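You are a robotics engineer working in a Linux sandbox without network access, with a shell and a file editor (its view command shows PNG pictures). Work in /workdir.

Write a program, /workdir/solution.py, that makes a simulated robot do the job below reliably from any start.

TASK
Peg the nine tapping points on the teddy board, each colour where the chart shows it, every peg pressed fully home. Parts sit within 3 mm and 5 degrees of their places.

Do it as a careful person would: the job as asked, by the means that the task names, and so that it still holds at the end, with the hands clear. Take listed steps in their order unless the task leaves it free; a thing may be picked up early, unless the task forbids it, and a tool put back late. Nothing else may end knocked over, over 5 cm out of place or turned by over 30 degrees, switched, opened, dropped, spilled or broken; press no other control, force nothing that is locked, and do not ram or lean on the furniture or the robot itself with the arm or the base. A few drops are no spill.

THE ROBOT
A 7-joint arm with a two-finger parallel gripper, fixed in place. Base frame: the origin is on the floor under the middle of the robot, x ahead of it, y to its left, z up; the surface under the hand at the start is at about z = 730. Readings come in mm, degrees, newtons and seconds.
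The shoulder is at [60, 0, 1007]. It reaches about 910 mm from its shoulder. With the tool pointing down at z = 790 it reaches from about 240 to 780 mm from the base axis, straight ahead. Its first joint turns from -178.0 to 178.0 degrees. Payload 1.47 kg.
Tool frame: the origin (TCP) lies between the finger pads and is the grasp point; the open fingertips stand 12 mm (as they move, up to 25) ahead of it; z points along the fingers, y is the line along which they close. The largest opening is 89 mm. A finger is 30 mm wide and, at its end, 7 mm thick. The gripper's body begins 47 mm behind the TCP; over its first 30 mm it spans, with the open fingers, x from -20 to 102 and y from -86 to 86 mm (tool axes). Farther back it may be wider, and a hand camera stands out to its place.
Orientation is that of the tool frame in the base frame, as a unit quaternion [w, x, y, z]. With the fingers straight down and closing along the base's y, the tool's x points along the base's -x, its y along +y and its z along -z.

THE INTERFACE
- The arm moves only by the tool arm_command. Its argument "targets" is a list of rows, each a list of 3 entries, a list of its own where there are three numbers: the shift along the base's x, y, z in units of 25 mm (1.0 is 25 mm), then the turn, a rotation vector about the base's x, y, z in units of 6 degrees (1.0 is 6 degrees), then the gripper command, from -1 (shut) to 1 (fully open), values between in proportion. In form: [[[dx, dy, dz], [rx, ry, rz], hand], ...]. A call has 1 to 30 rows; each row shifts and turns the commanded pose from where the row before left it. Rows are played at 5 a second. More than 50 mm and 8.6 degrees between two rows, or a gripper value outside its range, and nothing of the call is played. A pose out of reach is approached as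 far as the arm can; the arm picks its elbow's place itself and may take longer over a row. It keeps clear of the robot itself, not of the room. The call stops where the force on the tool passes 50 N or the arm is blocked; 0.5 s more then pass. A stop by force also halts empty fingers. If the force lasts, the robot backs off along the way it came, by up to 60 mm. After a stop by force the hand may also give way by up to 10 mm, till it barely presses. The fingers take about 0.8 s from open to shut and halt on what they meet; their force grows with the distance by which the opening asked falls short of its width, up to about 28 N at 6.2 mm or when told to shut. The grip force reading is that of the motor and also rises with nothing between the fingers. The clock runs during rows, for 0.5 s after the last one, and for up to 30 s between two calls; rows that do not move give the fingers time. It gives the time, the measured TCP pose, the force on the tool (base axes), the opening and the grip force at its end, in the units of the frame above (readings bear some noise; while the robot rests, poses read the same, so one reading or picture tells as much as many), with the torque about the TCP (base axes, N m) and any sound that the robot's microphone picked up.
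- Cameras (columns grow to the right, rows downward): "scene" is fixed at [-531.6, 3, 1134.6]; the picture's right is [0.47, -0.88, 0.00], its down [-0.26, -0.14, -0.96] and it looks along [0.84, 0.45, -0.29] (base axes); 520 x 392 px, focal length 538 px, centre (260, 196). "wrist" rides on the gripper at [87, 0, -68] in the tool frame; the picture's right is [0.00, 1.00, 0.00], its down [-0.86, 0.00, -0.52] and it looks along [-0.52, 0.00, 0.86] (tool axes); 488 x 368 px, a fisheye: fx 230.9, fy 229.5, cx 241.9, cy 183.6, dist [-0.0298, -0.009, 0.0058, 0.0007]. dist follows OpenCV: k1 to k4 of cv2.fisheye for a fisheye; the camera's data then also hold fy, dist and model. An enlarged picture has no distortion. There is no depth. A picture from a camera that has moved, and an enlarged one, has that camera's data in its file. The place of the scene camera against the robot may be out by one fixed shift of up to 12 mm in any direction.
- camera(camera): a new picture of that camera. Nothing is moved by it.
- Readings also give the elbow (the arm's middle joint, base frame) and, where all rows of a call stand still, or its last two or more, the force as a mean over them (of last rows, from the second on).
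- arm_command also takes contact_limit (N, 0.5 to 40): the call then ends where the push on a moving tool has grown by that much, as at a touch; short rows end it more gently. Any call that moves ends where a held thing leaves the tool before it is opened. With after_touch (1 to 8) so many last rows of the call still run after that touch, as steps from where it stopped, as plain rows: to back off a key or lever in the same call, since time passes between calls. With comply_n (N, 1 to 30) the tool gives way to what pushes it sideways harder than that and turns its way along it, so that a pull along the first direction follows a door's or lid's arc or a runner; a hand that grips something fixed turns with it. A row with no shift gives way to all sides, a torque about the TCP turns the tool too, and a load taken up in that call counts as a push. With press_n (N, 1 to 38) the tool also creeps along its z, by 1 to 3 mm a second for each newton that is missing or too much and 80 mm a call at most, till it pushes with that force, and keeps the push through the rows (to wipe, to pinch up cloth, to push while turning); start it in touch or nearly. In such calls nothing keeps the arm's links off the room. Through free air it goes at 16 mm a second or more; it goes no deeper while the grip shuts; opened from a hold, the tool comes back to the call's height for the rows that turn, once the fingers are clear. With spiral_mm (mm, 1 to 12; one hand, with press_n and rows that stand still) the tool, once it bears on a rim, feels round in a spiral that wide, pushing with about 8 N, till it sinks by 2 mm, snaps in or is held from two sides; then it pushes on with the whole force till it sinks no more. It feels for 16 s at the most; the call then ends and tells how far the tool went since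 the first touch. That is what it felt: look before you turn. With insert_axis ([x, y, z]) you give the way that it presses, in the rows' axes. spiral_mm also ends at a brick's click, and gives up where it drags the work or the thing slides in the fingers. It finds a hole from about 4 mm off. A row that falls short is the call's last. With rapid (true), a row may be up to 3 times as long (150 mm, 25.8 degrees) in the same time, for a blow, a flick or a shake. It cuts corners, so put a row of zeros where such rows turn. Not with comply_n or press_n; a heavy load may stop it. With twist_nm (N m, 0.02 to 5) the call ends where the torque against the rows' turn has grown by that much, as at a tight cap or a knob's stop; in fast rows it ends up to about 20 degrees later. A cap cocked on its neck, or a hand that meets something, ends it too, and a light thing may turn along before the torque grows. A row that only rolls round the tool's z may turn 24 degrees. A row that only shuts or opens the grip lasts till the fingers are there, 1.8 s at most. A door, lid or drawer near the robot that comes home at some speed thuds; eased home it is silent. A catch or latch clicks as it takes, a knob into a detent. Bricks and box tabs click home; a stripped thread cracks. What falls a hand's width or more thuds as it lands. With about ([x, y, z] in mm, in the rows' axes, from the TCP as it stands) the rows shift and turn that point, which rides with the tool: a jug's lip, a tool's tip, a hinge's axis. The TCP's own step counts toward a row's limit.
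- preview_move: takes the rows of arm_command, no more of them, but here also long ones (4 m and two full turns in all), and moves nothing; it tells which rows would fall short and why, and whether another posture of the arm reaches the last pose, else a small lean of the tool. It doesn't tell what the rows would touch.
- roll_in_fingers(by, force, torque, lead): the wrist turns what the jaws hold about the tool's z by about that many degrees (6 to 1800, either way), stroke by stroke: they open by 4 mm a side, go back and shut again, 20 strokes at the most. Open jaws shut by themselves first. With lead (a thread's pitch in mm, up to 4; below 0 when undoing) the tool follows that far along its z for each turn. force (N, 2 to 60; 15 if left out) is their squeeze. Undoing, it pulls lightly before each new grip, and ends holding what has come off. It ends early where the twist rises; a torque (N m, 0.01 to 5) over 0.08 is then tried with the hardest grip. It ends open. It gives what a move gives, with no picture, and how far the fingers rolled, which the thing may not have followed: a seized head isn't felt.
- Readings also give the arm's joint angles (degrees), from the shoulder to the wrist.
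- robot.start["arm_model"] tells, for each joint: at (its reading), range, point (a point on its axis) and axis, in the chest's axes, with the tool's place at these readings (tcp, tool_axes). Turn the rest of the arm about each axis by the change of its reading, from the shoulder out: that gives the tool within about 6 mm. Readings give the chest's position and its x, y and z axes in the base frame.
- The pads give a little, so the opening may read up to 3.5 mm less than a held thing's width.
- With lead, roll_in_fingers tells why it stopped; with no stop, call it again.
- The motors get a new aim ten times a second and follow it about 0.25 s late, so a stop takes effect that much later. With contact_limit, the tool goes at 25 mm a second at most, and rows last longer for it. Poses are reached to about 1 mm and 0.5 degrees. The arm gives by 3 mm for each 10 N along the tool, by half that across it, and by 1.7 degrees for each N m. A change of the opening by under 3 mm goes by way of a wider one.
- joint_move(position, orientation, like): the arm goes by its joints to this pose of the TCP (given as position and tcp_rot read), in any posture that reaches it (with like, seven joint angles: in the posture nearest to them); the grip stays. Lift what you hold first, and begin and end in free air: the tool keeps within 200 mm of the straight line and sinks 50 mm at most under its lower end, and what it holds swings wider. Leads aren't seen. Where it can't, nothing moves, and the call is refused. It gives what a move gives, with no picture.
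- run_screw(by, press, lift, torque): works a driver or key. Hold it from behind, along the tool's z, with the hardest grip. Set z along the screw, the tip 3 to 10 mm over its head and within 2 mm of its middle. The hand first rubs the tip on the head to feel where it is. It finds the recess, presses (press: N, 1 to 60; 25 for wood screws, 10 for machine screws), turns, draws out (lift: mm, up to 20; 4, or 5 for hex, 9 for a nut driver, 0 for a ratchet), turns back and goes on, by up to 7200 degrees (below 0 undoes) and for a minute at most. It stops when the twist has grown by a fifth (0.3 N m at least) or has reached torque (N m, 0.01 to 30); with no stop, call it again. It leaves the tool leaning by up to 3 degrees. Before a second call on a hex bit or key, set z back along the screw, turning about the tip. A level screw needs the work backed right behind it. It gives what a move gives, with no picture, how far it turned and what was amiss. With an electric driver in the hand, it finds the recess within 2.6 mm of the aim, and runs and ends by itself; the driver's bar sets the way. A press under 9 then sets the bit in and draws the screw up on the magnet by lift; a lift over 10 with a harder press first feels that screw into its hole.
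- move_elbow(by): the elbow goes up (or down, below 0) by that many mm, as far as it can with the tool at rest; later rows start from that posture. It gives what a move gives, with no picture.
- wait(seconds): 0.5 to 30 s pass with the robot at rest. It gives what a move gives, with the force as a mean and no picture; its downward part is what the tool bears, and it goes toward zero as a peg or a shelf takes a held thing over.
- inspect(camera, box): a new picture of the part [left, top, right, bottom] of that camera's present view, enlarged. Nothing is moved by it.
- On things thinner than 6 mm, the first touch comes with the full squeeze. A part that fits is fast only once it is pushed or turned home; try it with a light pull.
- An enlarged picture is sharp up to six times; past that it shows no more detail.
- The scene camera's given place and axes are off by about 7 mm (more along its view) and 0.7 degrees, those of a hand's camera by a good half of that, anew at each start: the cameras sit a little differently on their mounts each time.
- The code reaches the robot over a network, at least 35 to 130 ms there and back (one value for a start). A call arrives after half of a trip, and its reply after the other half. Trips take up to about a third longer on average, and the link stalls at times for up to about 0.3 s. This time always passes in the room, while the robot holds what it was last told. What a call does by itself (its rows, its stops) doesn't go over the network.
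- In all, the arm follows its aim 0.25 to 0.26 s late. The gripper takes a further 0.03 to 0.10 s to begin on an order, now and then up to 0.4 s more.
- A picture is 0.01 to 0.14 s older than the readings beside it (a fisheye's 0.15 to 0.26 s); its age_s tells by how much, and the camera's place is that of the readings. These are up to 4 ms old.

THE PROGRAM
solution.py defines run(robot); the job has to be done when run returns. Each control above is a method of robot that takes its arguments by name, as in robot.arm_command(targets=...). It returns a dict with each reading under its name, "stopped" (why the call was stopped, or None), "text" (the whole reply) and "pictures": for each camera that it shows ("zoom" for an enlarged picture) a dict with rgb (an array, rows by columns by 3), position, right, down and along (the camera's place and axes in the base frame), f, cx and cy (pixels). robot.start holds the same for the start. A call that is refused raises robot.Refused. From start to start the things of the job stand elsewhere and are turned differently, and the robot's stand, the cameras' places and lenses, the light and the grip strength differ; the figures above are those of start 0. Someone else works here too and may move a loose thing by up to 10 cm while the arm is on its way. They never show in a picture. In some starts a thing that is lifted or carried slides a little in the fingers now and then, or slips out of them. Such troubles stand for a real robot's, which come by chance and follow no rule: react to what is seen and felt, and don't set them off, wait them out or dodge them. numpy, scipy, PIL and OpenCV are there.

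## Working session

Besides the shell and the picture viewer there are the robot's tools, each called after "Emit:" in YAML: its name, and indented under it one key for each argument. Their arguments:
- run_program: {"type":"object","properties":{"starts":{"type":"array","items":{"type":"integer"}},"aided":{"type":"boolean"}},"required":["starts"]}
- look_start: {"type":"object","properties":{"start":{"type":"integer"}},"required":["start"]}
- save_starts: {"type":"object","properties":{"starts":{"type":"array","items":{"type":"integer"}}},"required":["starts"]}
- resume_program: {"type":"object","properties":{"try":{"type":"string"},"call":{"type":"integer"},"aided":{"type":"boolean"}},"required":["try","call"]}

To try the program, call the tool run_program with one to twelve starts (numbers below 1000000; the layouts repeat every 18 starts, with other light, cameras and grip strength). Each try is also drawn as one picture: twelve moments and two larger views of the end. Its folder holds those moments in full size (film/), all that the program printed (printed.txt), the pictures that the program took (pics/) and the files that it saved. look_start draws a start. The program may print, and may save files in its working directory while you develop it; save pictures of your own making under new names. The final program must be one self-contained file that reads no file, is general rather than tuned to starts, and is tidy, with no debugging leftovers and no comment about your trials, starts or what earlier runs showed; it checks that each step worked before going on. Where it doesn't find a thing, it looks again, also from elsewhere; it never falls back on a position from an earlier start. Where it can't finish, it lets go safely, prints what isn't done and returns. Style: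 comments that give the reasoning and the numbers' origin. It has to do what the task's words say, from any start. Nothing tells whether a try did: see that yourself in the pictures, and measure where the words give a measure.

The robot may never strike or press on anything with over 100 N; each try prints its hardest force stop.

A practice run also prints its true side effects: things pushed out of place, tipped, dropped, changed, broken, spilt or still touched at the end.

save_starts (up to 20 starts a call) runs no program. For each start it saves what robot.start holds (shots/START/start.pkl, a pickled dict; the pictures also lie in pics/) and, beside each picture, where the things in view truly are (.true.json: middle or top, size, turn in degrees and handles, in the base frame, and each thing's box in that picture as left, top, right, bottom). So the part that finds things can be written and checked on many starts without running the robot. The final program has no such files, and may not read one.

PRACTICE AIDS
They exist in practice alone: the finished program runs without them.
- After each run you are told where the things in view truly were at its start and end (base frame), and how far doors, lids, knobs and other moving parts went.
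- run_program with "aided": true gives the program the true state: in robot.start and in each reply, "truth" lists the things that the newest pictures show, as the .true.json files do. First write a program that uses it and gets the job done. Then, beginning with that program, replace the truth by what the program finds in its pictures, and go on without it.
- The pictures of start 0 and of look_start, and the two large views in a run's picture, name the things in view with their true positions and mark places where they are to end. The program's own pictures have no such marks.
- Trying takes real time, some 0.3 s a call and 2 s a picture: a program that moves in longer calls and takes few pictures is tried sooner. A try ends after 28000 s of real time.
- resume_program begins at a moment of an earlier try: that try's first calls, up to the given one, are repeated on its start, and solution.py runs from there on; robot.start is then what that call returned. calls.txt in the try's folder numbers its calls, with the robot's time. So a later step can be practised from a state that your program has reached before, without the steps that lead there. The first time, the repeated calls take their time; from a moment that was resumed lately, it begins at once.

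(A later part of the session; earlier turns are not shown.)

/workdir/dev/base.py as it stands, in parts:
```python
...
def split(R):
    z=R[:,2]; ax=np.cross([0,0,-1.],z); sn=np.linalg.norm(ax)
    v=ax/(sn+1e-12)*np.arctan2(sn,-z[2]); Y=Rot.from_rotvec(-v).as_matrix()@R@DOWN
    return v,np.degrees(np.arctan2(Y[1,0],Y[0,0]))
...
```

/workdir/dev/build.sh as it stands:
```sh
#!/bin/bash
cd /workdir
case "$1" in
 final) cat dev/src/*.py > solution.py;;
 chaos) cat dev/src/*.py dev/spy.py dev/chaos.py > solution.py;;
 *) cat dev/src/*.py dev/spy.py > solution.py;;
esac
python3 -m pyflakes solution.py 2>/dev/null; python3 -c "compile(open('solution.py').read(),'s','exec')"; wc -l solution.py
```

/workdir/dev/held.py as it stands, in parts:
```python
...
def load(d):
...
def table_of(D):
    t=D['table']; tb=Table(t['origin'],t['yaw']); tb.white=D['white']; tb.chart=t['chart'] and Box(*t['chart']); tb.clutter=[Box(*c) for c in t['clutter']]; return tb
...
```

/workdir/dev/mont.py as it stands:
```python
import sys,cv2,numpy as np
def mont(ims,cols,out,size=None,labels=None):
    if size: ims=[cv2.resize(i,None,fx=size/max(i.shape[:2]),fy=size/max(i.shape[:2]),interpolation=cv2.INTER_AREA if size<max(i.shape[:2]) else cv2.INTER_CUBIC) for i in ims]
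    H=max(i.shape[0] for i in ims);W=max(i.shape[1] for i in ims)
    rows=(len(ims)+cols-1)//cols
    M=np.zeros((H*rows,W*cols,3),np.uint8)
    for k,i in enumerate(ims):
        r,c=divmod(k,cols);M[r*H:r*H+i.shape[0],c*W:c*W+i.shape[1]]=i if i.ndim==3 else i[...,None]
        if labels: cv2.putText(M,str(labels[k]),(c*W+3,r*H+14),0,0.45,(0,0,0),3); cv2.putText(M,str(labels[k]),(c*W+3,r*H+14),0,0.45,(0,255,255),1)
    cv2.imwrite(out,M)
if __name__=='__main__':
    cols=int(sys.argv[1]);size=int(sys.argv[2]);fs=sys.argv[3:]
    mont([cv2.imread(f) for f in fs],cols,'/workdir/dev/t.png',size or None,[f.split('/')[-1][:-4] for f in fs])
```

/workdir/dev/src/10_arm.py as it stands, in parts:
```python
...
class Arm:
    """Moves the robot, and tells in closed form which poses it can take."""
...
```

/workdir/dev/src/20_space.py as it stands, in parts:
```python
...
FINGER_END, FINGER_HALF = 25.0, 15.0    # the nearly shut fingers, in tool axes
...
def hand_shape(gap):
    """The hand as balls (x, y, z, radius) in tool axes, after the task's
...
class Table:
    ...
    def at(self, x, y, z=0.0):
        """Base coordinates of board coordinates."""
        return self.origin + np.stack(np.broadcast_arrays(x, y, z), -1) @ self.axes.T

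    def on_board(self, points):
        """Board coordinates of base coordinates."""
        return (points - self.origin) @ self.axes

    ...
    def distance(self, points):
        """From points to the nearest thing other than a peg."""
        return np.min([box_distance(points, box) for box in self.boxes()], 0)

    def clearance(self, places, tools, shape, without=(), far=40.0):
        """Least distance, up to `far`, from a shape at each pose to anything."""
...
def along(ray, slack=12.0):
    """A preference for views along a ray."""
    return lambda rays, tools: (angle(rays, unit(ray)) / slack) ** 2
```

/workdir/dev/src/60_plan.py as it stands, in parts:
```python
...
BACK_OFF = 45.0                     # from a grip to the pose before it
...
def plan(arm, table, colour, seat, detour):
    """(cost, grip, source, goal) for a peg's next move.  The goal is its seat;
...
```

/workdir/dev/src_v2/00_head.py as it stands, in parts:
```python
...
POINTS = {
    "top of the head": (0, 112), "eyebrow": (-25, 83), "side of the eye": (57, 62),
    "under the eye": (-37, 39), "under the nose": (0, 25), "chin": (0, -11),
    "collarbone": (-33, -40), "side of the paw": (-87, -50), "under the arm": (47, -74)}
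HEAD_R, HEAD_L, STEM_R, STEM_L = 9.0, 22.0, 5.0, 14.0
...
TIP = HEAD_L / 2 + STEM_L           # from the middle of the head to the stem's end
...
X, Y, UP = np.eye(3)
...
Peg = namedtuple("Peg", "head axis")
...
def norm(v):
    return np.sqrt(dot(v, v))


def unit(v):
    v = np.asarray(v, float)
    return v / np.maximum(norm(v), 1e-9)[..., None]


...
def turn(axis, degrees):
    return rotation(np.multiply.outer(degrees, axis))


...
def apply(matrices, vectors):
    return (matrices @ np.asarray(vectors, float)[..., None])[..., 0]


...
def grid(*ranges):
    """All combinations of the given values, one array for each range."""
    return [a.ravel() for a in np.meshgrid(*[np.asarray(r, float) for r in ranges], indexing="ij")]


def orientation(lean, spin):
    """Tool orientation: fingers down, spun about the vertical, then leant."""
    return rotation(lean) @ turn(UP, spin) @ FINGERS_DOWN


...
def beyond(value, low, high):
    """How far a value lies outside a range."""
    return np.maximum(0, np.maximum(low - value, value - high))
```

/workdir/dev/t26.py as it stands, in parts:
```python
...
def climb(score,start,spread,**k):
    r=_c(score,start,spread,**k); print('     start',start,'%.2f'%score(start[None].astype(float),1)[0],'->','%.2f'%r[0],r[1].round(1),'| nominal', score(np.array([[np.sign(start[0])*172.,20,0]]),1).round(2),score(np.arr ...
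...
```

```bash
cd /workdir && cat dev/src/50_pegs.py dev/spy.py dev/chaos.py dev/odd.sh dev/held.py dev/t29.py dev/t31.py; ls runs
```

```text
# ------------------------------------------------------------------- the pegs
def outline_pattern():
    """Where a peg's outline is tested: place along the axis, radius, radius
    of the edge's rounding, angle round the axis, and 1 for the stem."""
    rows = []
    for part, radius, sides, ends in (
            (0, HEAD_R, np.linspace(-5.5, 9.5, 7), ((-HEAD_L / 2, DOME, -1, 11), (HEAD_L / 2, 0.5, 1, 9))),
            (1, STEM_R, np.linspace(13, 22.5, 5), ((TIP, 2.0, 1, 7),))):
        rows += [(s, radius, 0, a, part) for s in sides for a in (0, np.pi)]
        for s, rounding, way, count in ends:
            rows += [(s - way * rounding, radius - rounding, rounding, way * a, part)
                     for a in (np.arange(count) + 0.5) * np.pi / count]
    return np.array(rows).T


OUTLINE = outline_pattern()
ON_STEM = OUTLINE[4] > 0
BOARD_GLOW = np.float32([1, 0.78, 0.6])     # the light that the board throws on a peg's sides


def outline(heads, axes, eye):
    """For pegs in many poses: points of the outline seen from an eye, their
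    outward directions, and which of them the head doesn't hide."""
    s, radius, rounding, around = OUTLINE[:4]
    cos, sin = np.cos(around), np.sin(around)
    ray = unit(heads + 5 * axes - eye)
    facing = dot(ray, axes)[:, None] + 1e-9
    side = unit(np.cross(axes, ray) + 1e-9)
    frame = np.stack([axes, side, np.sign(facing) * np.cross(axes, side)], 1)
    # Seen aslant, each end is an ellipse; these are its normals.
    normals = unit(np.stack(np.broadcast_arrays(cos * (np.abs(facing) + 1e-3), sin), -1))
    outward = normals @ np.stack([side, np.cross(ray, side)], 1)
    points = heads[:, None] + np.stack([s, radius * cos, radius * sin], 1) @ frame + rounding[:, None] * outward
    past_head = radius * sin + (s - HEAD_L / 2) * np.sqrt(np.maximum(1 / facing ** 2 - 1, 0))
    return points, outward, ~ON_STEM | (facing < 0) | (np.hypot(radius * cos, past_head) > HEAD_R + 0.5)


class Edges:
    """Tells how sharply a view changes across the outlines of pegs."""

    def __init__(self, view, table):
        self.view = view
        self.rgb = cv2.GaussianBlur(view.rgb, (0, 0), 0.8) / np.float32(table.white)
        self.roots = np.sqrt(self.rgb)

    def steps(self, points, outward, width):
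        """The change within `width` mm of each point; also the point's pixel, and
        the step from there that leads just clear of the edge."""
        middle = self.view.pixels(points)
        step = self.view.pixels(points + outward) - middle
        reach = step * max(width, 0.8 / np.median(norm(step)))
        inner, outer = (self.view.sample(middle + way * reach, self.roots) for way in (-1, 1))
        return norm(inner - outer), middle, reach + 0.6 * step


class Evidence(Edges):
    """Tells how well pegs of one colour, in many poses, suit a view."""

    def __init__(self, view, colour, table):
        super().__init__(view, table)
        self.colour, self.board = colour, table.board
        head, warmed = likeness(self.rgb, colour, 0.4), likeness(self.rgb / BOARD_GLOW, colour, 0.6)
        self.like = np.float32(np.dstack([head, np.maximum(head, warmed), likeness(self.rgb, "stem", 0.5)]))

    def __call__(self, heads, axes, width):
        """Mean over the outline of: an edge lies within `width`, with the right
        colour inside.  Where it lacks, the outline counts against the pose."""
        view = self.view
        points, outward, shown = outline(heads, axes, view.eye)
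        edge, middle, beside = self.steps(points, outward, width)
        inner, outer = (view.sample(middle + way * beside, self.like) for way in (-1, 1))
        on_board = box_distance(heads - TIP * UP, self.board)[:, None] < 5
        head = np.where(on_board, inner[..., 1], inner[..., 0])
        good = edge / (edge + 0.06) * np.where(ON_STEM, inner[..., 2], head)
        if self.colour != "white":      # the grey table looks like white in shade
            good *= np.where(ON_STEM, 1, 1 - 0.3 * outer[..., 0])
        shown[:, ON_STEM] &= box_distance(points[:, ON_STEM], self.board) > 0      # else it is in a hole
        return ((good - 0.25) * (shown & view.covers(middle))).mean(1)


def fit_peg(evidence, guess, spread):
    """(score, Peg) for the best pose within some mm of a guess.  Pegs mostly
    stand or lie flat, so any other tilt needs clear evidence."""
    ways = np.array(across(guess.axis))

    def score(x, part):
        axes = unit(guess.axis + x[:, 3:] @ ways)
        askew = np.abs((angle(axes, UP) + 45) % 90 - 45)
        return (np.mean([e(x[:, :3], axes, 0.3 + 1.2 * part ** 2) for e in evidence], 0)
                - 0.05 * askew / (askew + 6))

    best, x = climb(score, [*guess.head, 0, 0], np.array([spread] * 3 + [0.15] * 2))
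    return best, Peg(x[:3], unit(guess.axis + x[3:] @ ways))


def search_peg(evidence, near, reach):
    """(score, Peg) for a peg whose head is near a point, whichever way it lies."""
    random = np.random.default_rng(0)
    fits = []
    # Each range of tilts has a search of its own, lest a lucky try crowd it out.
    for tilts in ((0, 8), (15, 65), (80, 100), (100, 130)):
        lean = random.uniform(*tilts, (1200, 1)) * turn(UP, random.uniform(0, 360, 1200))[:, :, 0]
        heads, axes = near + random.normal(size=lean.shape) * reach / 2, -rotation(lean)[:, :, 2]
        for width in (3.5, 2.5, 1.7):
            best = np.argsort(-np.mean([e(heads, axes, width) for e in evidence], 0))[:20]
            guess = Peg(heads[best[0]], axes[best[0]])
            heads, axes = np.repeat(heads[best], 20, 0), np.repeat(axes[best], 20, 0)
            heads = heads + random.normal(size=heads.shape) * width / 2
            axes = unit(axes + random.normal(size=axes.shape) * width * tilts[1] ** 0.5 / 200)
        fits.append(fit_peg(evidence, guess, 1.5))
    return max(fits, key=lambda f: f[0])


def fit_held(shots, held):
    """The Peg, in tool axes, that shots (Edges, place, tool) show in the fingers.

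    In the hand's shade colours mislead, so it goes by the edges that are in
    every shot and thus ride with the hand.  The peg can only slide and turn
    between the pads.  The camera tells depth poorly, so small moves are favoured."""
    def poses(x):
        return held.head + x[:, :3], apply(turn(Y, x[:, 3]), held.axis)

    def score(x, part):
        heads, axes = poses(x)
        edge = np.inf
        for edges, place, tool in shots:
            points, outward, shown = outline(place + heads @ tool.T, axes @ tool.T, edges.view.eye)
            edge = np.minimum(edge, edges.steps(points, outward, 0.22 + 1.2 * part ** 2)[0])
        return (((edge / (edge + 0.03) - 0.33) * shown).mean(1)
                - 0.012 * np.log1p(dot(x, x / np.array([3, 1, 3, 6]) ** 2)))

    tries = np.random.default_rng(0).normal(size=(3000, 4)) * [4, 0, 4, 12]
    starts = [np.zeros(4), *tries[np.argsort(-score(tries, 1))[:2]]]
    _, x = max((climb(score, start, np.array([1.5, 0.4, 1.5, 5])) for start in starts), key=lambda f: f[0])
    return Peg(*(part[0] for part in poses(x[None])))


def blobs(view, scale, colour, white):
    """Two maps of a view with `scale` pixels for each mm: how well a patch suits
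    a colour, and how much it looks like a head, which is ringed by something else."""
    shrink = min(1.0, 0.7 / scale)
    rgb = cv2.resize(view.rgb, None, fx=shrink, fy=shrink, interpolation=cv2.INTER_AREA) / np.float32(white)
    scale *= shrink
    like = cv2.GaussianBlur(likeness(rgb, colour, 0.7), (0, 0), 2.5 * scale)
    level = like
    if colour == "white":           # it is a fifth brighter than the grey table, and no more
        level = cv2.GaussianBlur(5 * np.log(rgb.mean(-1) + 0.05), (0, 0), 2.5 * scale)
    if colour == "orange":          # it has the hue of the bear's fur, but twice as much of it
        level = cv2.GaussianBlur(2 * np.log(np.abs(rgb[..., 0] - rgb[..., 2]) + 0.05), (0, 0), 2.5 * scale)
    ring = np.sort([np.roll(level, np.round(19 * scale * way[:2]).astype(int), (0, 1))
                    for way in turn(UP, np.arange(0, 360, 30))[:, :, 0]], 0)[-3]
    return cv2.resize(np.dstack([like, np.clip(level - ring, 0, 1) * like]).astype(np.float32), tuple(view.size))


def possible_pegs(views, table, colour, around, reach):
    """(score, Peg) for what may be a peg of a colour within reach of a point, best first.

    Blobs that line up in several views give places, from a lying head's height
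    to that of one standing on the board; the outline decides between them."""
    ticks = np.arange(-reach, reach + 1, 3.0)
    points = np.concatenate([plane(np.append(around[:2], table.z + height), X, Y, ticks, ticks)
                             for height in (9, 17, 25, 31, 37, 45, 52)])
    sums, seen = np.zeros((*points.shape[:2], 2)), np.zeros(points.shape[:2])
    for view in views:
        pixels = view.pixels(points)
        covered = view.covers(pixels, 8)
        if covered.any():
            scale = view.focal[0] / np.median(norm(points[covered][::20] - view.eye))
            sums += covered[..., None] * view.sample(pixels, blobs(view, scale, colour, table.white))
            seen += covered
    keep = (seen > 1) & (sums[..., 0] > 0.25 * seen) & (sums[..., 1] > 0.03 * seen)
    # Print on the board or the chart is no peg: a head stands off them.
    keep[keep] = table.distance(points[keep]) > 6
    points, votes = points[keep], sums[keep, 1] / (seen[keep] + 2)
    if not len(points):
        return []
    evidence = [Evidence(view, colour, table) for view in views]
    rankings = [votes]
    if colour == "black":           # against a dark gap it makes no blob, but has its outline
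        points, votes = (a[np.argsort(-votes)[:6000]] for a in (points, votes))
        standing = np.tile(-UP, (len(points), 1))
        rankings = [votes, np.sum([e(points, standing, 2.0) for e in evidence], 0)
                    / (2 + np.sum([v.covers(v.pixels(points)) for v in views], 0))]
    found, fresh = [], np.ones(len(points), bool)
    for ranking in rankings * 3:
        i = np.argmax(ranking * fresh)
        if not fresh[i] or ranking[i] < 0.55 * ranking.max():
            continue
        fresh &= norm((points - points[i]) * [1, 1, 0.3]) > 16
        showing = sorted((e for e in evidence if e.view.covers(e.view.pixels(points[i]), 8)),
                         key=lambda e: norm(points[i] - e.view.eye) / e.view.focal[0])[:4]
        # Of a white peg, the lit top makes the blob.
        score, peg = search_peg(showing, points[i] - (6 * UP if colour == "white" else 0), 9)
        if score > 0.05 and table.distance(peg.head) > 5.5:
            found.append((score + votes[i] / 3, score, peg))
    return [(score, peg) for _, score, peg in sorted(found, key=lambda f: -f[0])]



# ---- development wrapper: logs, uses truth only for printing
import pickle, time as _time
_run=run; LOG=open('log.txt','w'); PICS=[]
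def say(*a): print(*a,file=LOG,flush=True)
def r1(v): return np.round(np.asarray(v,float),1).tolist()
class Spy:
    def __init__(s,robot): s.r=robot; s.start=robot.start; s.Refused=robot.Refused; s.T={}; s.n=0; s.t=0
    def __getattr__(s,name):
        f=getattr(s.r,name)
        def g(**k):
            o=f(**k); s.n+=1; s.t=o.get('time_s',s.t)
            for t in o.get('truth',[]): s.T[t['name']]=t
            if name=='arm_command':
                a=np.array([r[0] for r in k['targets']]).sum(0)*25; opt={x:y for x,y in k.items() if x not in('targets','insert_axis')}
                extra=[l for l in o['text'].split('\n') if any(w in l for w in ('heard','spiral','touch','short'))]
                say('   #%d t%.0f'%(s.n,s.t),len(k['targets']),r1(a),opt or '','->',o['position'],'F',o.get('mean force',o['contact_force']),'gap',o['finger_gap'],(o['stopped'] or '')[:64],' '.join(extra)[:150])
            else:
                say('   #%d'%s.n,name,o.get('joint angles',''))
                for p in o.get('pictures',{}).values(): PICS.append(dict(n=s.n,pic=p,reading={x:y for x,y in o.items() if x!='pictures'}))
            return o
        return g
def err(job,colour,peg):
    t=job.robot.T.get(colour+' peg')
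    return '' if t is None else 'err %s tilt %.1f/%s'%(r1(peg.head+7*peg.axis-t['centre']),angle(peg.axis,-UP),t.get('tilt'))
def wrap(name,after=None):
    f=getattr(Job,name)
    def g(self,*a,**k):
        say(name,a[0] if a and isinstance(a[0],str) else r1(a[0]-self.table.origin) if name=='move_board' else '','cpu %.0f'%_time.process_time())
        try: r=f(self,*a,**k)
        except Trouble as e: say('TROUBLE in',name,e); raise
        if after: say('=',name,after(self,a,r))
        return r
    setattr(Job,name,g)
for n in ('find_board','measure_board','find_chart','survey','put_down','press','press_again','set_aside','track_board','move_board','let_go','lift','recover','check_board','peg_in'): wrap(n)
wrap('prepare',lambda j,a,r:(r1(j.table.origin),r1(j.table.yaw),r1(j.eyes.mount),len(j.table.clutter),{c:err(j,c,p) for c,p in j.table.pegs.items()}))
wrap('locate',lambda j,a,r:(a[0],r1(j.table.on_board(j.table.pegs[a[0]].head)),err(j,a[0],j.table.pegs[a[0]])))
wrap('grasp',lambda j,a,r:(a[0],r1(j.held.head),r1(np.degrees(np.arctan2(j.held.axis[0],j.held.axis[2]))),'lean %.0f'%angle(j.arm.tool[:,2],-UP),j.arm.reading['joint angles']))
wrap('hover',lambda j,a,r:(a[0],r1(j.held.head),r1(np.degrees(np.arctan2(j.held.axis[0],j.held.axis[2]))),err(j,a[0],j.in_hand())))
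wrap('insert'); wrap('enter',lambda j,a,r:(r,r1(a[0]-j.hole(min(j.points,key=lambda c:norm(j.hole(c)-a[0])))),r1(j.height())))
def _wrapf(name,show):
    f=globals()[name]
    def g(*a,**k):
        r=f(*a,**k); say('  ~',name,show(a,r)); return r
    globals()[name]=g
_wrapf('fit_held',lambda a,r:(r1(a[1].head),r1(np.degrees(np.arctan2(a[1].axis[0],a[1].axis[2]))),r1(r.head-a[1].head),r1(angle(r.axis,a[1].axis))))
_wrapf('possible_pegs',lambda a,r:(a[2],[(round(float(s),2),r1(a[1].on_board(p.head)),int(angle(p.axis,-UP))) for s,p in r]))
_wrapf('spot_board',lambda a,r:(round(r[0],2),r1(r[1]),r[2]))
_wrapf('plan',lambda a,r:(a[2],round(float(r[0]),1),r[3].seat))
_fit=fit_peg
def fit_peg(ev,guess,spread):
    r=_fit(ev,guess,spread)
    if spread!=1.5: say('  ~ fit',ev[0].colour,len(ev),round(float(r[0]),2),r1(r[1].head-guess.head),r1(angle(r[1].axis,guess.axis)))
    return r
JOB=[None]; _init=Job.__init__
def init(self,robot): _init(self,robot); JOB[0]=self
Job.__init__=init
def run(robot):
    spy=Spy(robot)
    try: _run(spy)
    finally:
        j=JOB[0]; print('t=%.0f calls=%d cpu=%.0f'%(spy.t,spy.n,_time.process_time()),'tries',''.join(str(v) for v in j.tries.values()))
        for p in PICS: p['pic']={k:(cv2.imencode('.png',v)[1] if k=='rgb' else v) for k,v in p['pic'].items()}
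        tb=j.table
        pickle.dump(dict(start=robot.start,pics=PICS,mount=j.eyes.mount,white=tb and tb.white,table=tb and dict(origin=tb.origin,yaw=tb.yaw,chart=tb.chart and tuple(tb.chart),clutter=[tuple(c) for c in tb.clutter],pegs={c:tuple(p) for c,p in tb.pegs.items()})),open('log.pkl','wb'))

# ---- development only: lets pegs fall on the way, to exercise the recovery
_follow=Arm.follow; CH=dict(n=0,rnd=None,done={})
def follow(self,places,tools,**options):
    j=JOB[0]
    if CH['rnd'] is None: CH['rnd']=np.random.default_rng(int(abs(self.robot.start['pictures']['wrist']['rgb'].astype(int).sum())))
    rnd=CH['rnd']
    if j.held is not None and CH['n']<5 and len(places)>3 and self.gap>10 and rnd.random()<.55:
        b=j.table.on_board(places)
        if rnd.random()<.6:
            # stop over a lane and let go there
            side=np.sign(b[0,0]); p=j.table.at(side*rnd.uniform(122,138),rnd.uniform(-70,110),CARRY+TIP+18)
            if abs(j.held.axis[2])>.9:
                t=turn(turn(UP,rnd.uniform(0,360))[:,0],rnd.uniform(10,25))@self.tool
                try: _follow(self,*find_path(self,j.table,(p-t@j.held.head-18*UP,t),hand_shape(20)),rest=2)
                except Trouble: return _follow(self,places,tools,**options)
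                self.set_fingers(26); self.set_fingers(0); CH['n']+=1; say('CHAOS lane'); return True
        else:
            k=rnd.integers(1,len(places)); rows=[[[float(v) for v in s/25],[float(v) for v in t/6],-.35 if k<=i<k+3 else -1.] for i,(s,t) in enumerate(zip(np.diff(np.vstack([self.place,places]),axis=0),turn_between(np.concatenate([[self.tool],tools[:-1]]),tools)))]
            rows=rows[:25]+[[[0,0,0],[0,0,0],-.35 if i<k+3-len(rows) else -1.] for i in range(5)]
            self.reading=self.robot.arm_command(targets=rows); CH['n']+=1; say('CHAOS way',k,len(places)); return True
    return _follow(self,places,tools,**options)
Arm.follow=follow
for d in $@; do echo $d; grep -E 'fit_held|TROUBLE in (peg_in|locate|recover)|joint_move|move_board|track_board|= enter \(np.False|set_aside|press_again|put_down|out of reach' $d/log.txt | python3 -c "
import sys
for l in sys.stdin:
    if 'fit_held' in l:
        a=eval(l.split('fit_held')[1])
        if max(map(abs,a[2]))<2.5 and a[3]<4: continue
    print('   ',l.strip()[:170])"; done
exec(open('/workdir/dev/off.py').read())
def quat(q): w,x,y,z=q; return Rotation.from_quat([x,y,z,w]).as_matrix()
def axes_of(p): return np.stack([unit(p[k]) for k in ('right','down','along')],1)
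def load(d):
    D=pickle.load(open(d+'/log.pkl','rb'))
    for p in D['pics']: p['pic']['rgb']=cv2.imdecode(p['pic']['rgb'],1)
    w=D['start']['pictures']['wrist']; R0=quat(D['start']['tcp_rot']); K=axes_of(w).T@R0; off=(np.array(w['position'])-D['start']['position'])@R0
    for p in D['pics']:
        p['tool']=axes_of(p['pic'])@K; p['place']=np.array(p['pic']['position'])-p['tool']@off
        p['T']={t['name']:t for t in p['reading'].get('truth',[])}
    D['L']=open(d+'/log.txt').read().split('\n'); D['P']={p['n']:p for p in D['pics']}
    return D
def table_of(D):
    t=D['table']; tb=Table(t['origin'],t['yaw']); tb.white=D['white']; tb.chart=t['chart'] and Box(*t['chart']); tb.clutter=[Box(*c) for c in t['clutter']]; return tb
def held_cases(pat):
    out=[]
    for d in sorted(glob.glob('/workdir/'+pat)):
        if not os.path.exists(d+'/log.pkl'): continue
        D=load(d); L=D['L']; g=None; tb=table_of(D)
        for i,l in enumerate(L):
            if l.startswith('= grasp'): g=eval(l[8:]); first=True
            if '~ fit_held' in l:
                ns=[int(re.match(r'   #(\d+)',x)[1]) for x in L[i-5:i] if 'inspect' in x][-2:]; ps=[D['P'][n] for n in ns]
                if abs(g[1][1])>3: continue
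                prior=Peg(np.array(g[1]),turn(Y,g[2])[:,2]); p=ps[-1]
                T=p['T'].get(g[0]+' peg')
                if T is None: continue
                c=(np.array(T['centre'])-p['place'])@p['tool']-(prior.head+7*prior.axis)
                out.append(dict(d=d.split('/')[-1],n=ns[0],shots=[(q['pic'],D['mount'],q['place'],q['tool']) for q in ps],colour=g[0],prior=tuple(prior),white=D['white'],origin=tb.origin,yaw=tb.yaw,off=c,dt=angle(p['tool']@prior.axis,-UP)-T['tilt'],first=first)); first=False
    return out
def held_set():
    C=pickle.load(open('/workdir/dev/held.pkl','rb'))
    for c in C:
        tb=c['tb']=Table(c['origin'],c['yaw']); tb.white=c['white']; c['prior']=Peg(*c['prior']); c['views']=[View(s[0],s[1]) for s in c['shots']]
    return C
if __name__=='__main__':
    C=held_cases(sys.argv[1])
    for c in C:
        if norm(c['off'])>2.3 or abs(c['dt'])>2.5: print(c['d'],c['n'],c['colour'],c['off'].round(1),round(c['dt'],1),c['first'])
    print(len(C)); pickle.dump(C,open('/workdir/dev/held.pkl','wb'))
exec(open('/workdir/dev/held.py').read().split("if __name__")[0])
class R: pass
def scene(d,rnd,onboard):
    D=load(d); R.start=D['start']; arm=Arm(R); tb=table_of(D); return arm,tb
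SEAT=dict(zip(['orange','yellow','green','blue','purple','pink','white','red','black'],POINTS.values()))
def sample(tb,rnd,where):
    while True:
        if where=='board': x,y,z=rnd.uniform(-100,100),rnd.uniform(-140,140),HEAD_R
        elif where=='lane': x,y,z=rnd.choice([-1,1])*rnd.uniform(110,160),rnd.uniform(-90,130),HEAD_R-27
        else: x,y,z=rnd.uniform(-245,285),rnd.uniform(-200,220),HEAD_R-27
        p=Peg(tb.at(x,y,z),turn(UP,rnd.uniform(0,360))[:,0]); S=peg_shape(p); S=np.vstack([S,[[*(p.head+s*p.axis+a*across(p.axis)[0]),0] for s in (-8,11) for a in (-9,9)]])
        if (tb.distance(S[:,:3])-S[:,3]).min()>-.01 and all((peg_distance(S[:,:3],q)-S[:,3]).min()>0 for q in tb.pegs.values()): return p
if __name__=='__main__':
    rnd=np.random.default_rng(int(sys.argv[2])); bad=[]
    for where in ('table','lane','board'):
        n=f=0
        for d in sys.argv[1].split(','):
            arm,tb=scene('/workdir/runs/'+d,rnd,0)
            for k in range(25):
                c=rnd.choice(list(SEAT)); tb.pegs={o:Peg(tb.at(*SEAT[o],11),-UP) for o in SEAT if o!=c}
                p=sample(tb,rnd,where); tb.pegs[c]=p
                r=plan(arm,tb,c,Peg(tb.at(*SEAT[c],11),-UP),10); n+=1
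                if r[1] is None: f+=1; print('  ',d,where,c,tb.on_board(p.head).round(0),'dir %.0f'%np.degrees(np.arctan2(*(p.axis@tb.axes)[1::-1]))); bad.append((d,c,tuple(p)))
        print(where,f,'of',n,flush=True)
    pickle.dump(bad,open('/workdir/dev/bad%s.pkl'%sys.argv[2],'wb'))
exec(open('/workdir/dev/held.py').read().split("if __name__")[0])
import inspect
src=open('/workdir/dev/src/60_plan.py').read()
class R: pass
SEAT=dict(zip(['orange','yellow','green','blue','purple','pink','white','red','black'],POINTS.values()))
bad=pickle.load(open('/workdir/dev/bad1.pkl','rb'))+pickle.load(open('/workdir/dev/bad2.pkl','rb')); S={}
def test(name,*subs):
    s=src
    for a,b in subs: assert a in s,a; s=s.replace(a,b)
    exec(s,globals()); out=[]; t=time.time()
    for d,c,p in bad:
        if d not in S: D=load('/workdir/runs/'+d); R.start=D['start']; S[d]=(Arm(R),table_of(D))
        arm,tb=S[d]; p=Peg(*p); tb.pegs={o:Peg(tb.at(*SEAT[o],11),-UP) for o in SEAT if o!=c}; tb.pegs[c]=p
        s=Site(arm,tb,c,p); s.check(np.flatnonzero(np.isfinite(s.costs).any(1))); out.append((GRIPS.cost+s.costs.min(1)).min())
    print(name,len(GRIPS.cost),np.isfinite(out).sum(),'of',len(out),' '.join('%.0f'%o if o<999 else '-' for o in out),'%.0fs'%(time.time()-t),flush=True)
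sk=('range(0, 360, 10) if a % 180','range(0, 360, 5) if a % 180')
if sys.argv[1]=='a':
    test('skew5',sk)
    test('skew5 z2',sk,('(15, 17.5, 19.5)','(17, 20)'))
    test('x2',('np.arange(-10, 11, 2.5)','np.arange(-10, 11, 1.25)'))
    test('inside0',('inside > 1.5','inside > 0'))
else:
    test('room0',('room.min(0) < 1.2','room.min(0) < 0'))
    test('rolls',('(-37, -26, -16, -8, 0, 8, 16, 26, 37)','(-37, -26, -16, -8, -4, 0, 4, 8, 16, 26, 37)'))
    test('lean15',('(-30, 0, 30)','(-30, -15, 0, 15, 30)'))
    test('all',sk,('(-30, 0, 30)','(-30, -15, 0, 15, 30)'),('(15, 17.5, 19.5)','(17, 20)'),('inside > 1.5','inside > 0.5'),('room.min(0) < 1.2','room.min(0) < 0.5'))
002_start17
004_start17
005_start1
006_start9
007_start21
008_start11
008_start13
008_start16
009_start0
009_start1
009_start10
009_start14
009_start15
009_start17
009_start29
009_start3
009_start4
009_start5
009_start7
009_start8
010_start4
010_start9
011_start0
011_start3
011_start4
011_start9
012_start1
012_start11
012_start13
012_start14
012_start16
012_start17
013_start10
013_start12
013_start15
013_start19
013_start2
013_start5
013_start6
013_start7
013_start8
014_start20
014_start25
014_start26
014_start33
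```

```bash
cd /workdir && dev/build.sh final && ls runs/014_start20 runs/014_start20/film | head -40; export OMP_NUM_THREADS=1; (timeout 500 python3 dev/t29.py 013_start2,013_start5,013_start7 5 > /tmp/t29a.txt 2>&1 &) ; timeout 500 python3 dev/t29.py 013_start8,013_start10,013_start19 6; cat /tmp/t29a.txt
```

```text
1626 solution.py
runs/014_start20:
calls.txt
film
film.png
log.pkl
log.txt
pics
printed.txt
solution.py

runs/014_start20/film:
00_0s.png
01_35s.png
02_77s.png
03_115s.png
04_163s.png
05_207s.png
06_292s.png
07_363s.png
08_501s.png
09_689s.png
10_766s.png
11_853s.png
   013_start10 table purple [230. 194. -18.] dir 112
   013_start10 table yellow [117. 197. -18.] dir 24
   013_start10 table pink [206.  61. -18.] dir 31
   013_start19 table purple [-204.  165.  -18.] dir 33
   013_start19 table blue [-170.  165.  -18.] dir 49
   013_start19 table pink [ 75. 164. -18.] dir 46
   013_start19 table black [-213.  195.  -18.] dir -58
   013_start19 table green [-228.  191.  -18.] dir 64
   013_start19 table yellow [ 51. 185. -18.] dir 158
table 9 of 75
   013_start8 lane yellow [131.  19. -18.] dir -141
   013_start10 lane purple [135.  97. -18.] dir 138
   013_start19 lane pink [-136.   47.  -18.] dir 57
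   013_start19 lane red [124. 116. -18.] dir 22
   013_start19 lane black [-138.  110.  -18.] dir 75
   013_start19 lane pink [-124.   92.  -18.] dir 150
   013_start19 lane purple [-136.  102.  -18.] dir 61
   013_start19 lane purple [122.  82. -18.] dir -24
   013_start19 lane purple [-125.   80.  -18.] dir -132
   013_start19 lane orange [123. 120. -18.] dir 98
   013_start19 lane purple [134. 119. -18.] dir 112
lane 11 of 75
board 0 of 75
   013_start2 table blue [251. 188. -18.] dir 118
table 1 of 75
   013_start2 lane green [135. 100. -18.] dir 142
   013_start2 lane pink [128. 130. -18.] dir -58
lane 2 of 75
```

View /workdir/start0/pics/000_wrist.png

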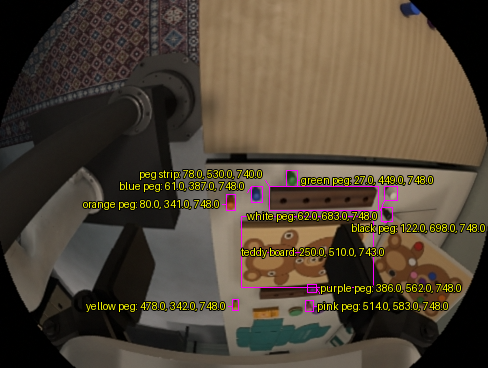

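```bash
cd /workdir && cat /tmp/t29a.txt | tail -3; cp -r dev/src dev/src_v3 && cat >> dev/src/60_plan.py <<'EOF'
def plan_shove(arm, table, colour, loose):
    """(place, tool, stroke) for the shut fingers to push a peg over the table
    into the open.  Other loose pegs in its way may go along."""
    peg, shape = table.pegs[colour], hand_shape(0)
    middle = peg.head + STEM_L / 2 * peg.axis * [1, 1, 0]

    def strokes(x):
        # Heading, spin and lean of the tool; the fingertips against the peg; the peg's way.
        frames, tools = turn(UP, x[:, 0]), orientation(x[:, 2:4] @ [X, Y], x[:, 0] + x[:, 1])
        places = middle + apply(frames, x[:, 4:7]) - FINGER_END * tools[:, :, 2]
        return places, tools, frames[:, :, 0] * x[:, 7:], frames[:, :, 0] * (x[:, 7:] - x[:, 4:5] - TIP)

    def score(x, _):
        places, tools, ways, stroke = strokes(x)
        parts, ends = np.linspace(0, 1, 7), middle + ways
        room = np.min([table.clearance(places + rise * UP, tools, shape, far=5) for rise in (0, 15, BACK_OFF)]
                      + [table.clearance(places + part * stroke, tools, shape, loose, 5) for part in parts[1:]]
                      + [table.distance(middle + part * ways) - STEM_R for part in parts[1:]], 0)
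        # The peg has to stay well on the table, whose edge is 80 mm from the board's.
        fault = (beyond(room, 2.5, 99) + beyond(x[:, 5], -10, 10) + beyond(x[:, 6], -9, 0) + beyond(x[:, 4], -90, -15)
                 + beyond(x[:, 7], 30, 300) / 5 + beyond(table.on_board(ends)[:, 1], -175, 999) / 5)
        strain = sum(np.minimum(arm.strain(places + way, tools), 30) for way in (BACK_OFF * UP, stroke))
        upright = orientation(0 * ends, np.full(len(x), table.yaw + 270))
        cramped = beyond(table.distance(ends), 35, 999) / 4 + np.minimum(arm.strain(ends, upright), 8)
        return -10 * fault - strain / 2 - cramped - x[:, 7] / 100

    outward = np.cross(unit((middle - arm.shoulder) * [1, 1, 0]), UP)[:2]
    starts = [[table.yaw + heading, spin, *(lean * outward), -40, 0, -3, way] for heading, spin, lean, way in
              zip(*grid(range(0, 360, 45), range(0, 360, 90), (0, 30), (60, 200)))]
    starts = np.array(starts)[np.argsort(-score(np.array(starts), 0))[:8]]
    best, x = max((climb(score, start, np.array([5, 12, 12, 12, 10, 5, 2, 40]), 14, 100) for start in starts),
                  key=lambda f: f[0])
    return best, x, strokes(x[None])


EOF
cat > dev/t32.py <<'EOF'
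exec(open('/workdir/dev/held.py').read().split("if __name__")[0])
class R: pass
SEAT=dict(zip(['orange','yellow','green','blue','purple','pink','white','red','black'],POINTS.values()))
bad=sum((pickle.load(open('/workdir/dev/bad%s.pkl'%k,'rb')) for k in sys.argv[1]),[]); S={}
np.set_printoptions(suppress=True,linewidth=200)
for d,c,p in bad:
    if d not in S: D=load('/workdir/runs/'+d); R.start=D['start']; S[d]=(Arm(R),table_of(D))
    arm,tb=S[d]; p=Peg(*p); tb.pegs={o:Peg(tb.at(*SEAT[o],11),-UP) for o in SEAT if o!=c}; tb.pegs[c]=p
    t=time.time(); best,x,(pl,to,way,st)=plan_shove(arm,tb,c,[c]); t=time.time()-t
    ok=[]
    for ax in (p.axis,np.cross(UP,unit(way[0]))):
        tb.pegs[c]=Peg(p.head+way[0],ax); ok.append(round(float(plan(arm,tb,c,Peg(tb.at(*SEAT[c],11),-UP),10)[0]),0))
    x[0]-=tb.yaw
    print(d[4:],tb.on_board(p.head)[:2].round(0),'r %.0f'%norm((p.head-arm.shoulder)[:2]),'score %.1f'%best,x.round(0),tb.on_board(p.head+way[0])[:2].round(0),ok,'%.0fs'%t,flush=True)
EOF
cat dev/off.py | head -20; export OMP_NUM_THREADS=1; (python3 dev/t32.py 5 > /tmp/a.txt 2>&1 &); python3 dev/t32.py 6; cat /tmp/a.txt
```

```text
   013_start2 lane green [135. 100. -18.] dir 142
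   013_start2 lane pink [128. 130. -18.] dir -58
lane 2 of 75
import sys,pickle,time,glob,json,re; sys.path.insert(0,'/workdir/dev')
for f in sorted(glob.glob('/workdir/dev/src/*.py')): exec(compile(open(f).read(),f,'exec'))
from mont import mont
np.set_printoptions(precision=2,suppress=True,linewidth=200)
def logs(pat='runs/00[89]*'):
    for d in sorted(glob.glob('/workdir/'+pat),key=lambda d:int(d.split('start')[1])):
        D=pickle.load(open(d+'/log.pkl','rb')); yield int(d.split('start')[1]),D,{e['name']:e for e in D['log']}
def bgr(rgb): return np.clip(rgb,0,255).astype(np.uint8)[:,:,::-1].copy()
import os
cal=pickle.load(open('/workdir/dev/cal.pkl','rb'))
def white_of(L,m,tb):
    w=[]
    for i in range(3):
        v=View(L['board%d'%i]['pic'],m)
        ring=np.array([tb.at(*p)+7.6*turn(UP,np.arange(0,360,30))[:,:,0] for p in POINTS.values()])
        w.append(np.median(v.sample(v.pixels(ring)).reshape(-1,3),0))
    return np.mean(w,0)
def draw(v,peg,im=None,col=(0,255,255)):
    im=bgr(v.rgb) if im is None else im
    P,n,sh=outline(peg.head[None],peg.axis[None],v.eye)
start10 [230. 194.] r 872 score -24.1 [194. -11. -14. -26. -44.   4.  -0.  97.] [136. 172.] [29.0, 29.0] 8s
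start10 [117. 197.] r 788 score -4.8 [191. 289. -27. -12. -37.   8.  -0. 119.] [ -0. 174.] [29.0, 24.0] 8s
start10 [206.  61.] r 774 score -2.0 [268. 262. -16. -32. -44.   8.  -0. 195.] [ 199. -134.] [16.0, 19.0] 8s
start19 [-204.  165.] r 868 score -38.3 [176. 189.  -3.  -5. -56.   2.  -3.  30.] [-235.  168.] [inf, inf] 8s
start19 [-170.  165.] r 856 score -38.5 [188. 268.   3.  -6. -32.  -1.  -2.  53.] [-223.  158.] [inf, 34.0] 8s
start19 [ 75. 164.] r 812 score -38.6 [  4.  98. -10.   3. -43.   7.  -3.  57.] [132. 168.] [15.0, 18.0] 8s
start19 [-213.  195.] r 899 score -24.3 [139.  74.  21. -36. -27.   5.  -0.  31.] [-236.  215.] [inf, inf] 8s
start19 [-228.  191.] r 901 score -24.4 [138. 246.  17. -38. -39.   6.  -0.  31.] [-251.  212.] [inf, inf] 8s
start19 [ 51. 185.] r 834 score -14.7 [185.  91.   3. -28. -39.   6.  -0.  49.] [  2. 181.] [inf, 28.0] 8s
start8 [131.  19.] r 645 score -4.3 [ 84. 186.  -2.   3. -31.  -5.  -2.  43.] [135.  61.] [34.0, 29.0] 8s
start10 [135.  97.] r 737 score -4.7 [269. 272.  -3. -26. -36.   0.  -2.  72.] [134.  26.] [37.0, 26.0] 8s
start19 [-136.   47.] r 734 score -4.6 [273.  -2.  -0. -20. -41.   3.  -1.  50.] [-133.   -2.] [35.0, 28.0] 7s
start19 [124. 116.] r 764 score -5.1 [269. 270.   1. -22. -29.  -1.  -2.  74.] [123.  41.] [38.0, 24.0] 8s
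start19 [-138.  110.] r 794 score -10.5 [ 91. 271.  -0. -29. -38.  -7.  -1.  45.] [-138.  155.] [21.0, 42.0] 8s
start19 [-124.   92.] r 773 score -5.5 [270.  89.  -7. -32. -37.   2.  -1. 109.] [-123.  -17.] [36.0, 24.0] 8s
start19 [-136.  102.] r 786 score -11.0 [ 92. 269.  -1. -30. -37.  -3.  -1.  55.] [-138.  157.] [inf, 40.0] 8s
start19 [122.  82.] r 730 score -4.2 [272.  -0.   7. -17. -34.   0.  -1.  37.] [123.  45.] [39.0, 27.0] 8s
start19 [-125.   80.] r 762 score -5.0 [271.  88.  -4. -25. -41.   1.  -2.  69.] [-125.   11.] [36.0, 28.0] 8s
start19 [123. 120.] r 768 score -10.2 [ 90. 176.   3. -24. -39.  -7.  -0.  51.] [122. 170.] [21.0, 31.0] 8s
start19 [134. 119.] r 768 score -5.7 [270. 270.  -1. -30. -47.  -1.  -2. 148.] [133. -28.] [34.0, 25.0] 8s
Traceback (most recent call last):
  File "/workdir/dev/t32.py", line 4, in <module>
    bad=sum((pickle.load(open('/workdir/dev/bad%s.pkl'%k,'rb')) for k in sys.argv[1]),[]); S={}
  File "/workdir/dev/t32.py", line 4, in <genexpr>
    bad=sum((pickle.load(open('/workdir/dev/bad%s.pkl'%k,'rb')) for k in sys.argv[1]),[]); S={}
                         ~~~~^^^^^^^^^^^^^^^^^^^^^^^^^^^^^^^^^
FileNotFoundError: [Errno 2] No such file or directory: '/workdir/dev/bad5.pkl'
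```

```bash
cd /workdir && python3 - <<'EOF'
p='dev/src/60_plan.py'; s=open(p).read()
s=s[:s.index('def plan_shove')]+'''def plan_shove(arm, table, colour, loose):
    """(place, tool, stroke) for the shut fingers to push a peg over the table
    into the open.  Other loose pegs in its way may go along."""
    peg, shape = table.pegs[colour], hand_shape(0)
    middle = peg.head + STEM_L / 2 * peg.axis * [1, 1, 0]

    def pushes(x):
        # The push's heading, the tool's spin and lean, the fingertips' start, the peg's way.
        frames, tools = turn(UP, x[:, 0]), orientation(x[:, 2:4] @ [X, Y], x[:, 0] + x[:, 1])
        places = middle + apply(frames, x[:, 4:7]) - FINGER_END * tools[:, :, 2]
        return places, tools, frames[:, :, 0] * (x[:, 7:] - x[:, 4:5] - TIP), frames[:, :, 0] * x[:, 7:]

    def faults(x):
        """By how many mm a push is too tight, misses the peg, or nears the table's edge."""
        places, tools, strokes, ways = pushes(x)
        parts = np.linspace(0.125, 1, 8)
        room = np.min([table.clearance(places + rise * UP, tools, shape, far=5) for rise in (0, 15, BACK_OFF)]
                      + [table.clearance(places + part * strokes, tools, shape, loose, 5) for part in parts]
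                      + [table.distance(middle + part * ways) - STEM_R for part in parts], 0)
        return (beyond(room, 2.5, 99) + beyond(x[:, 4:], [-90, -10, -9, 30], [-15, 10, 0, 320]).sum(1)
                + beyond(table.on_board(middle + ways)[:, 1], -175, 999))

    def score(x, part):
        places, tools, strokes, ways = pushes(x)
        strain = sum(np.minimum(arm.strain(places + way, tools), 30) for way in (BACK_OFF * UP, strokes))
        awkward = (beyond(table.distance(middle + ways), 32, 999) / 1.5
                   + beyond(norm(middle + ways - arm.shoulder), 450, 750) / 15)
        return -(10 - 9 * part) * faults(x) - strain / 2 - awkward - x[:, 7] / 100

    outward = np.cross(unit((middle - arm.shoulder) * [1, 1, 0]), UP)[:2]
    found = []
    for heading in table.yaw + np.arange(0, 360, 45):
        starts = np.array([[heading, spin, *(lean * outward), -40, 0, -2, way] for spin, lean, way
                           in zip(*grid(range(0, 360, 90), (0, 20, 40), range(40, 321, 40)))])
        found.append(climb(score, starts[np.argmax(score(starts, 1))], np.array([4, 10, 12, 12, 10, 5, 2, 30]), 14, 100))
    best, x = max(found, key=lambda f: f[0])
    return best, x, faults(x[None])[0], pushes(x[None])


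'''
open(p,'w').write(s)
p='dev/t32.py'; s=open(p).read()
s=s.replace("best,x,(pl,to,way,st)","best,x,fl,(pl,to,st,way)").replace("'score %.1f'%best","'score %.1f f %.1f'%(best,fl)")
open(p,'w').write(s)
EOF
ls dev/bad*.pkl; export OMP_NUM_THREADS=1; (python3 dev/t32.py 12 > /tmp/a.txt 2>&1 &); python3 dev/t32.py 6; cat /tmp/a.txt
```

```text
dev/bad1.pkl
dev/bad2.pkl
dev/bad6.pkl
start10 [230. 194.] r 872 score -20.5 f 0.0 [187.  -7.  -9. -14. -45.   2.  -2. 202.] [ 30. 171.] [24.0, 24.0] 10s
start10 [117. 197.] r 788 score -7.1 f 0.0 [192.  -6. -12. -26. -38.   6.  -0. 100.] [ 19. 177.] [24.0, 24.0] 10s
start10 [206.  61.] r 774 score -2.2 f 0.0 [270.   0. -16. -20. -32.   3.  -0. 190.] [ 206. -128.] [16.0, 19.0] 10s
start19 [-204.  165.] r 868 score -18.0 f 0.0 [265. 186. -27. -15. -29.  -9.  -0. 282.] [-227. -115.] [12.0, 17.0] 10s
start19 [-170.  165.] r 856 score -13.7 f 0.0 [185. 182.  12. -38. -29.   2.  -0.  51.] [-221.  160.] [inf, inf] 11s
start19 [ 75. 164.] r 812 score -11.3 f 0.0 [ -0. 180.  -1. -27. -34.  10.  -0. 130.] [205. 163.] [14.0, 15.0] 11s
start19 [-213.  195.] r 899 score -17.2 f 0.0 [266. 172. -10. -23. -42.  -7.  -0. 218.] [-229.  -22.] [23.0, 23.0] 11s
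start19 [-228.  191.] r 901 score -17.2 f 0.0 [270.  81. -10. -23. -42.  -5.  -1. 225.] [-228.  -33.] [11.0, 23.0] 11s
start19 [ 51. 185.] r 834 score -13.0 f 0.1 [ -4. 276.   1. -29. -40.  -3.   0. 156.] [207. 175.] [31.0, 17.0] 10s
start8 [131.  19.] r 645 score -8.8 f 0.0 [ 86. 184.   5.   4. -32.  -4.  -2.  66.] [135.  84.] [34.0, 27.0] 10s
start10 [135.  97.] r 737 score -3.2 f 0.0 [271.   0. -14.  -4. -32.   3.  -0. 275.] [ 139. -177.] [15.0, 20.0] 10s
start19 [-136.   47.] r 734 score -9.3 f 0.0 [273.  -2.   3. -18. -38.   2.  -1.  54.] [-133.   -6.] [35.0, 28.0] 11s
start19 [124. 116.] r 764 score -8.5 f 0.0 [ 89.  92.   1. -23. -31.   2.  -0.  56.] [125. 171.] [34.0, 30.0] 10s
start19 [-138.  110.] r 794 score -12.4 f 0.0 [ 91. 185.   9. -23. -37.  -3.  -0.  45.] [-139.  155.] [21.0, inf] 10s
start19 [-124.   92.] r 773 score -15.5 f 0.0 [ 89. 264.  -1. -23. -39.  -1.  -1.  30.] [-123.  122.] [inf, inf] 11s
start19 [-136.  102.] r 786 score -13.1 f 0.0 [ 93. 181.   3. -27. -38.  -2.  -0.  55.] [-138.  156.] [inf, 41.0] 11s
start19 [122.  82.] r 730 score -8.6 f 0.0 [272.  89.   2. -17. -40.   2.  -2.  33.] [123.  48.] [39.0, 27.0] 10s
start19 [-125.   80.] r 762 score -9.4 f 0.0 [271.  89.  -4. -26. -42.   1.  -2.  61.] [-125.   19.] [37.0, 28.0] 10s
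start19 [123. 120.] r 768 score -10.2 f 0.0 [ 89. 178.   1. -23. -40.  -8.  -0.  51.] [123. 170.] [21.0, 30.0] 10s
start19 [134. 119.] r 768 score -8.3 f 0.0 [ 89.  94.   3. -24. -33.   2.  -1.  47.] [135. 167.] [19.0, 33.0] 10s
start19 [262. 201.] r 865 score -13.0 f 0.0 [-10.  -2.  -8. -38. -43. -10.  -1.  31.] [293. 195.] [inf, inf] 11s
start19 [ 97. 198.] r 846 score -9.7 f 0.0 [-13. 189.   7. -34. -36.  -6.  -0. 121.] [215. 170.] [32.0, 15.0] 11s
start19 [-218.  148.] r 856 score -16.8 f 0.0 [265. 169.  -7. -25. -36.  -4.  -0. 179.] [-233.  -31.] [20.0, 23.0] 11s
start2 [126. 115.] r 740 score -6.4 f 0.0 [ 90. 179.  15. -11. -38.  -4.  -1.  68.] [126. 183.] [28.0, 28.0] 10s
start2 [129. 104.] r 734 score -6.3 f 0.0 [ 90. 179.  17.  -9. -37.  -6.  -1.  68.] [129. 172.] [29.0, 27.0] 11s
start2 [129. 100.] r 730 score -6.3 f 0.0 [ 91. 180.  23.  -3. -41.  -4.  -0.  72.] [127. 172.] [19.0, 29.0] 10s
start2 [128. -41.] r 629 score -1.3 f 0.0 [272.  -1.   4.   1. -40.  -5.  -3. 129.] [ 133. -170.] [23.0, 18.0] 10s
start19 [-138.   72.] r 758 score -9.3 f 0.0 [272.  89.  -0. -22. -34.   2.  -2.  56.] [-136.   16.] [40.0, 26.0] 11s
start19 [-124.  126.] r 805 score -13.6 f 0.0 [ 93. 270.  -1. -30. -31.  -1.  -1.  41.] [-126.  166.] [33.0, 36.0] 11s
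start19 [130.  84.] r 732 score -8.5 f 0.0 [ 88. 180.   2. -22. -42.   6.  -1.  89.] [133. 172.] [30.0, 30.0] 10s
start19 [-131.   74.] r 757 score -9.2 f 0.0 [270.  88.  -6. -26. -43.   1.  -1.  53.] [-131.   21.] [33.0, 27.0] 11s
start19 [-131.  -57.] r 635 score -1.1 f 0.0 [268.  -1.  -0.   2. -36.   6.  -2. 110.] [-136. -167.] [23.0, 11.0] 10s
start19 [-122.   80.] r 760 score -9.9 f 0.0 [267.   1.   0. -24. -42.  -4.  -1.  64.] [-125.   16.] [35.0, 29.0] 10s
start19 [134. 121.] r 770 score -8.6 f 0.0 [ 89.  90.   3. -24. -38.  -1.  -1.  50.] [135. 171.] [23.0, 30.0] 11s
start19 [-123.  -32.] r 654 score -2.3 f 0.0 [268.   0.  -1.  -3. -41.  -6.  -2. 150.] [-128. -182.] [20.0, 11.0] 10s
start19 [130.  91.] r 740 score -9.1 f 0.0 [273.  -2.   7. -18. -41.   2.  -1.  71.] [134.  20.] [32.0, 26.0] 10s
start19 [-134.   83.] r 767 score -15.8 f 0.0 [ 86. 182.   3. -20. -45.  -3.  -0.  31.] [-132.  114.] [inf, inf] 10s
start19 [-21.  52.] r 710 score -22.6 f 2.0 [220.  92.  -3. -12. -48.   1.  -0. 314.] [-261. -150.] [23.0, 23.0] 7s
start8 [-125.   89.] r 610 score -0.8 f 0.0 [ 92. 181.   3.   2. -42.  -1.  -4.  84.] [-128.  173.] [23.0, 23.0] 10s
start8 [237. 204.] r 858 score -16.9 f 0.0 [265. 270.  17.   1. -46.   4.  -1. 194.] [220.  11.] [16.0, 14.0] 10s
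```

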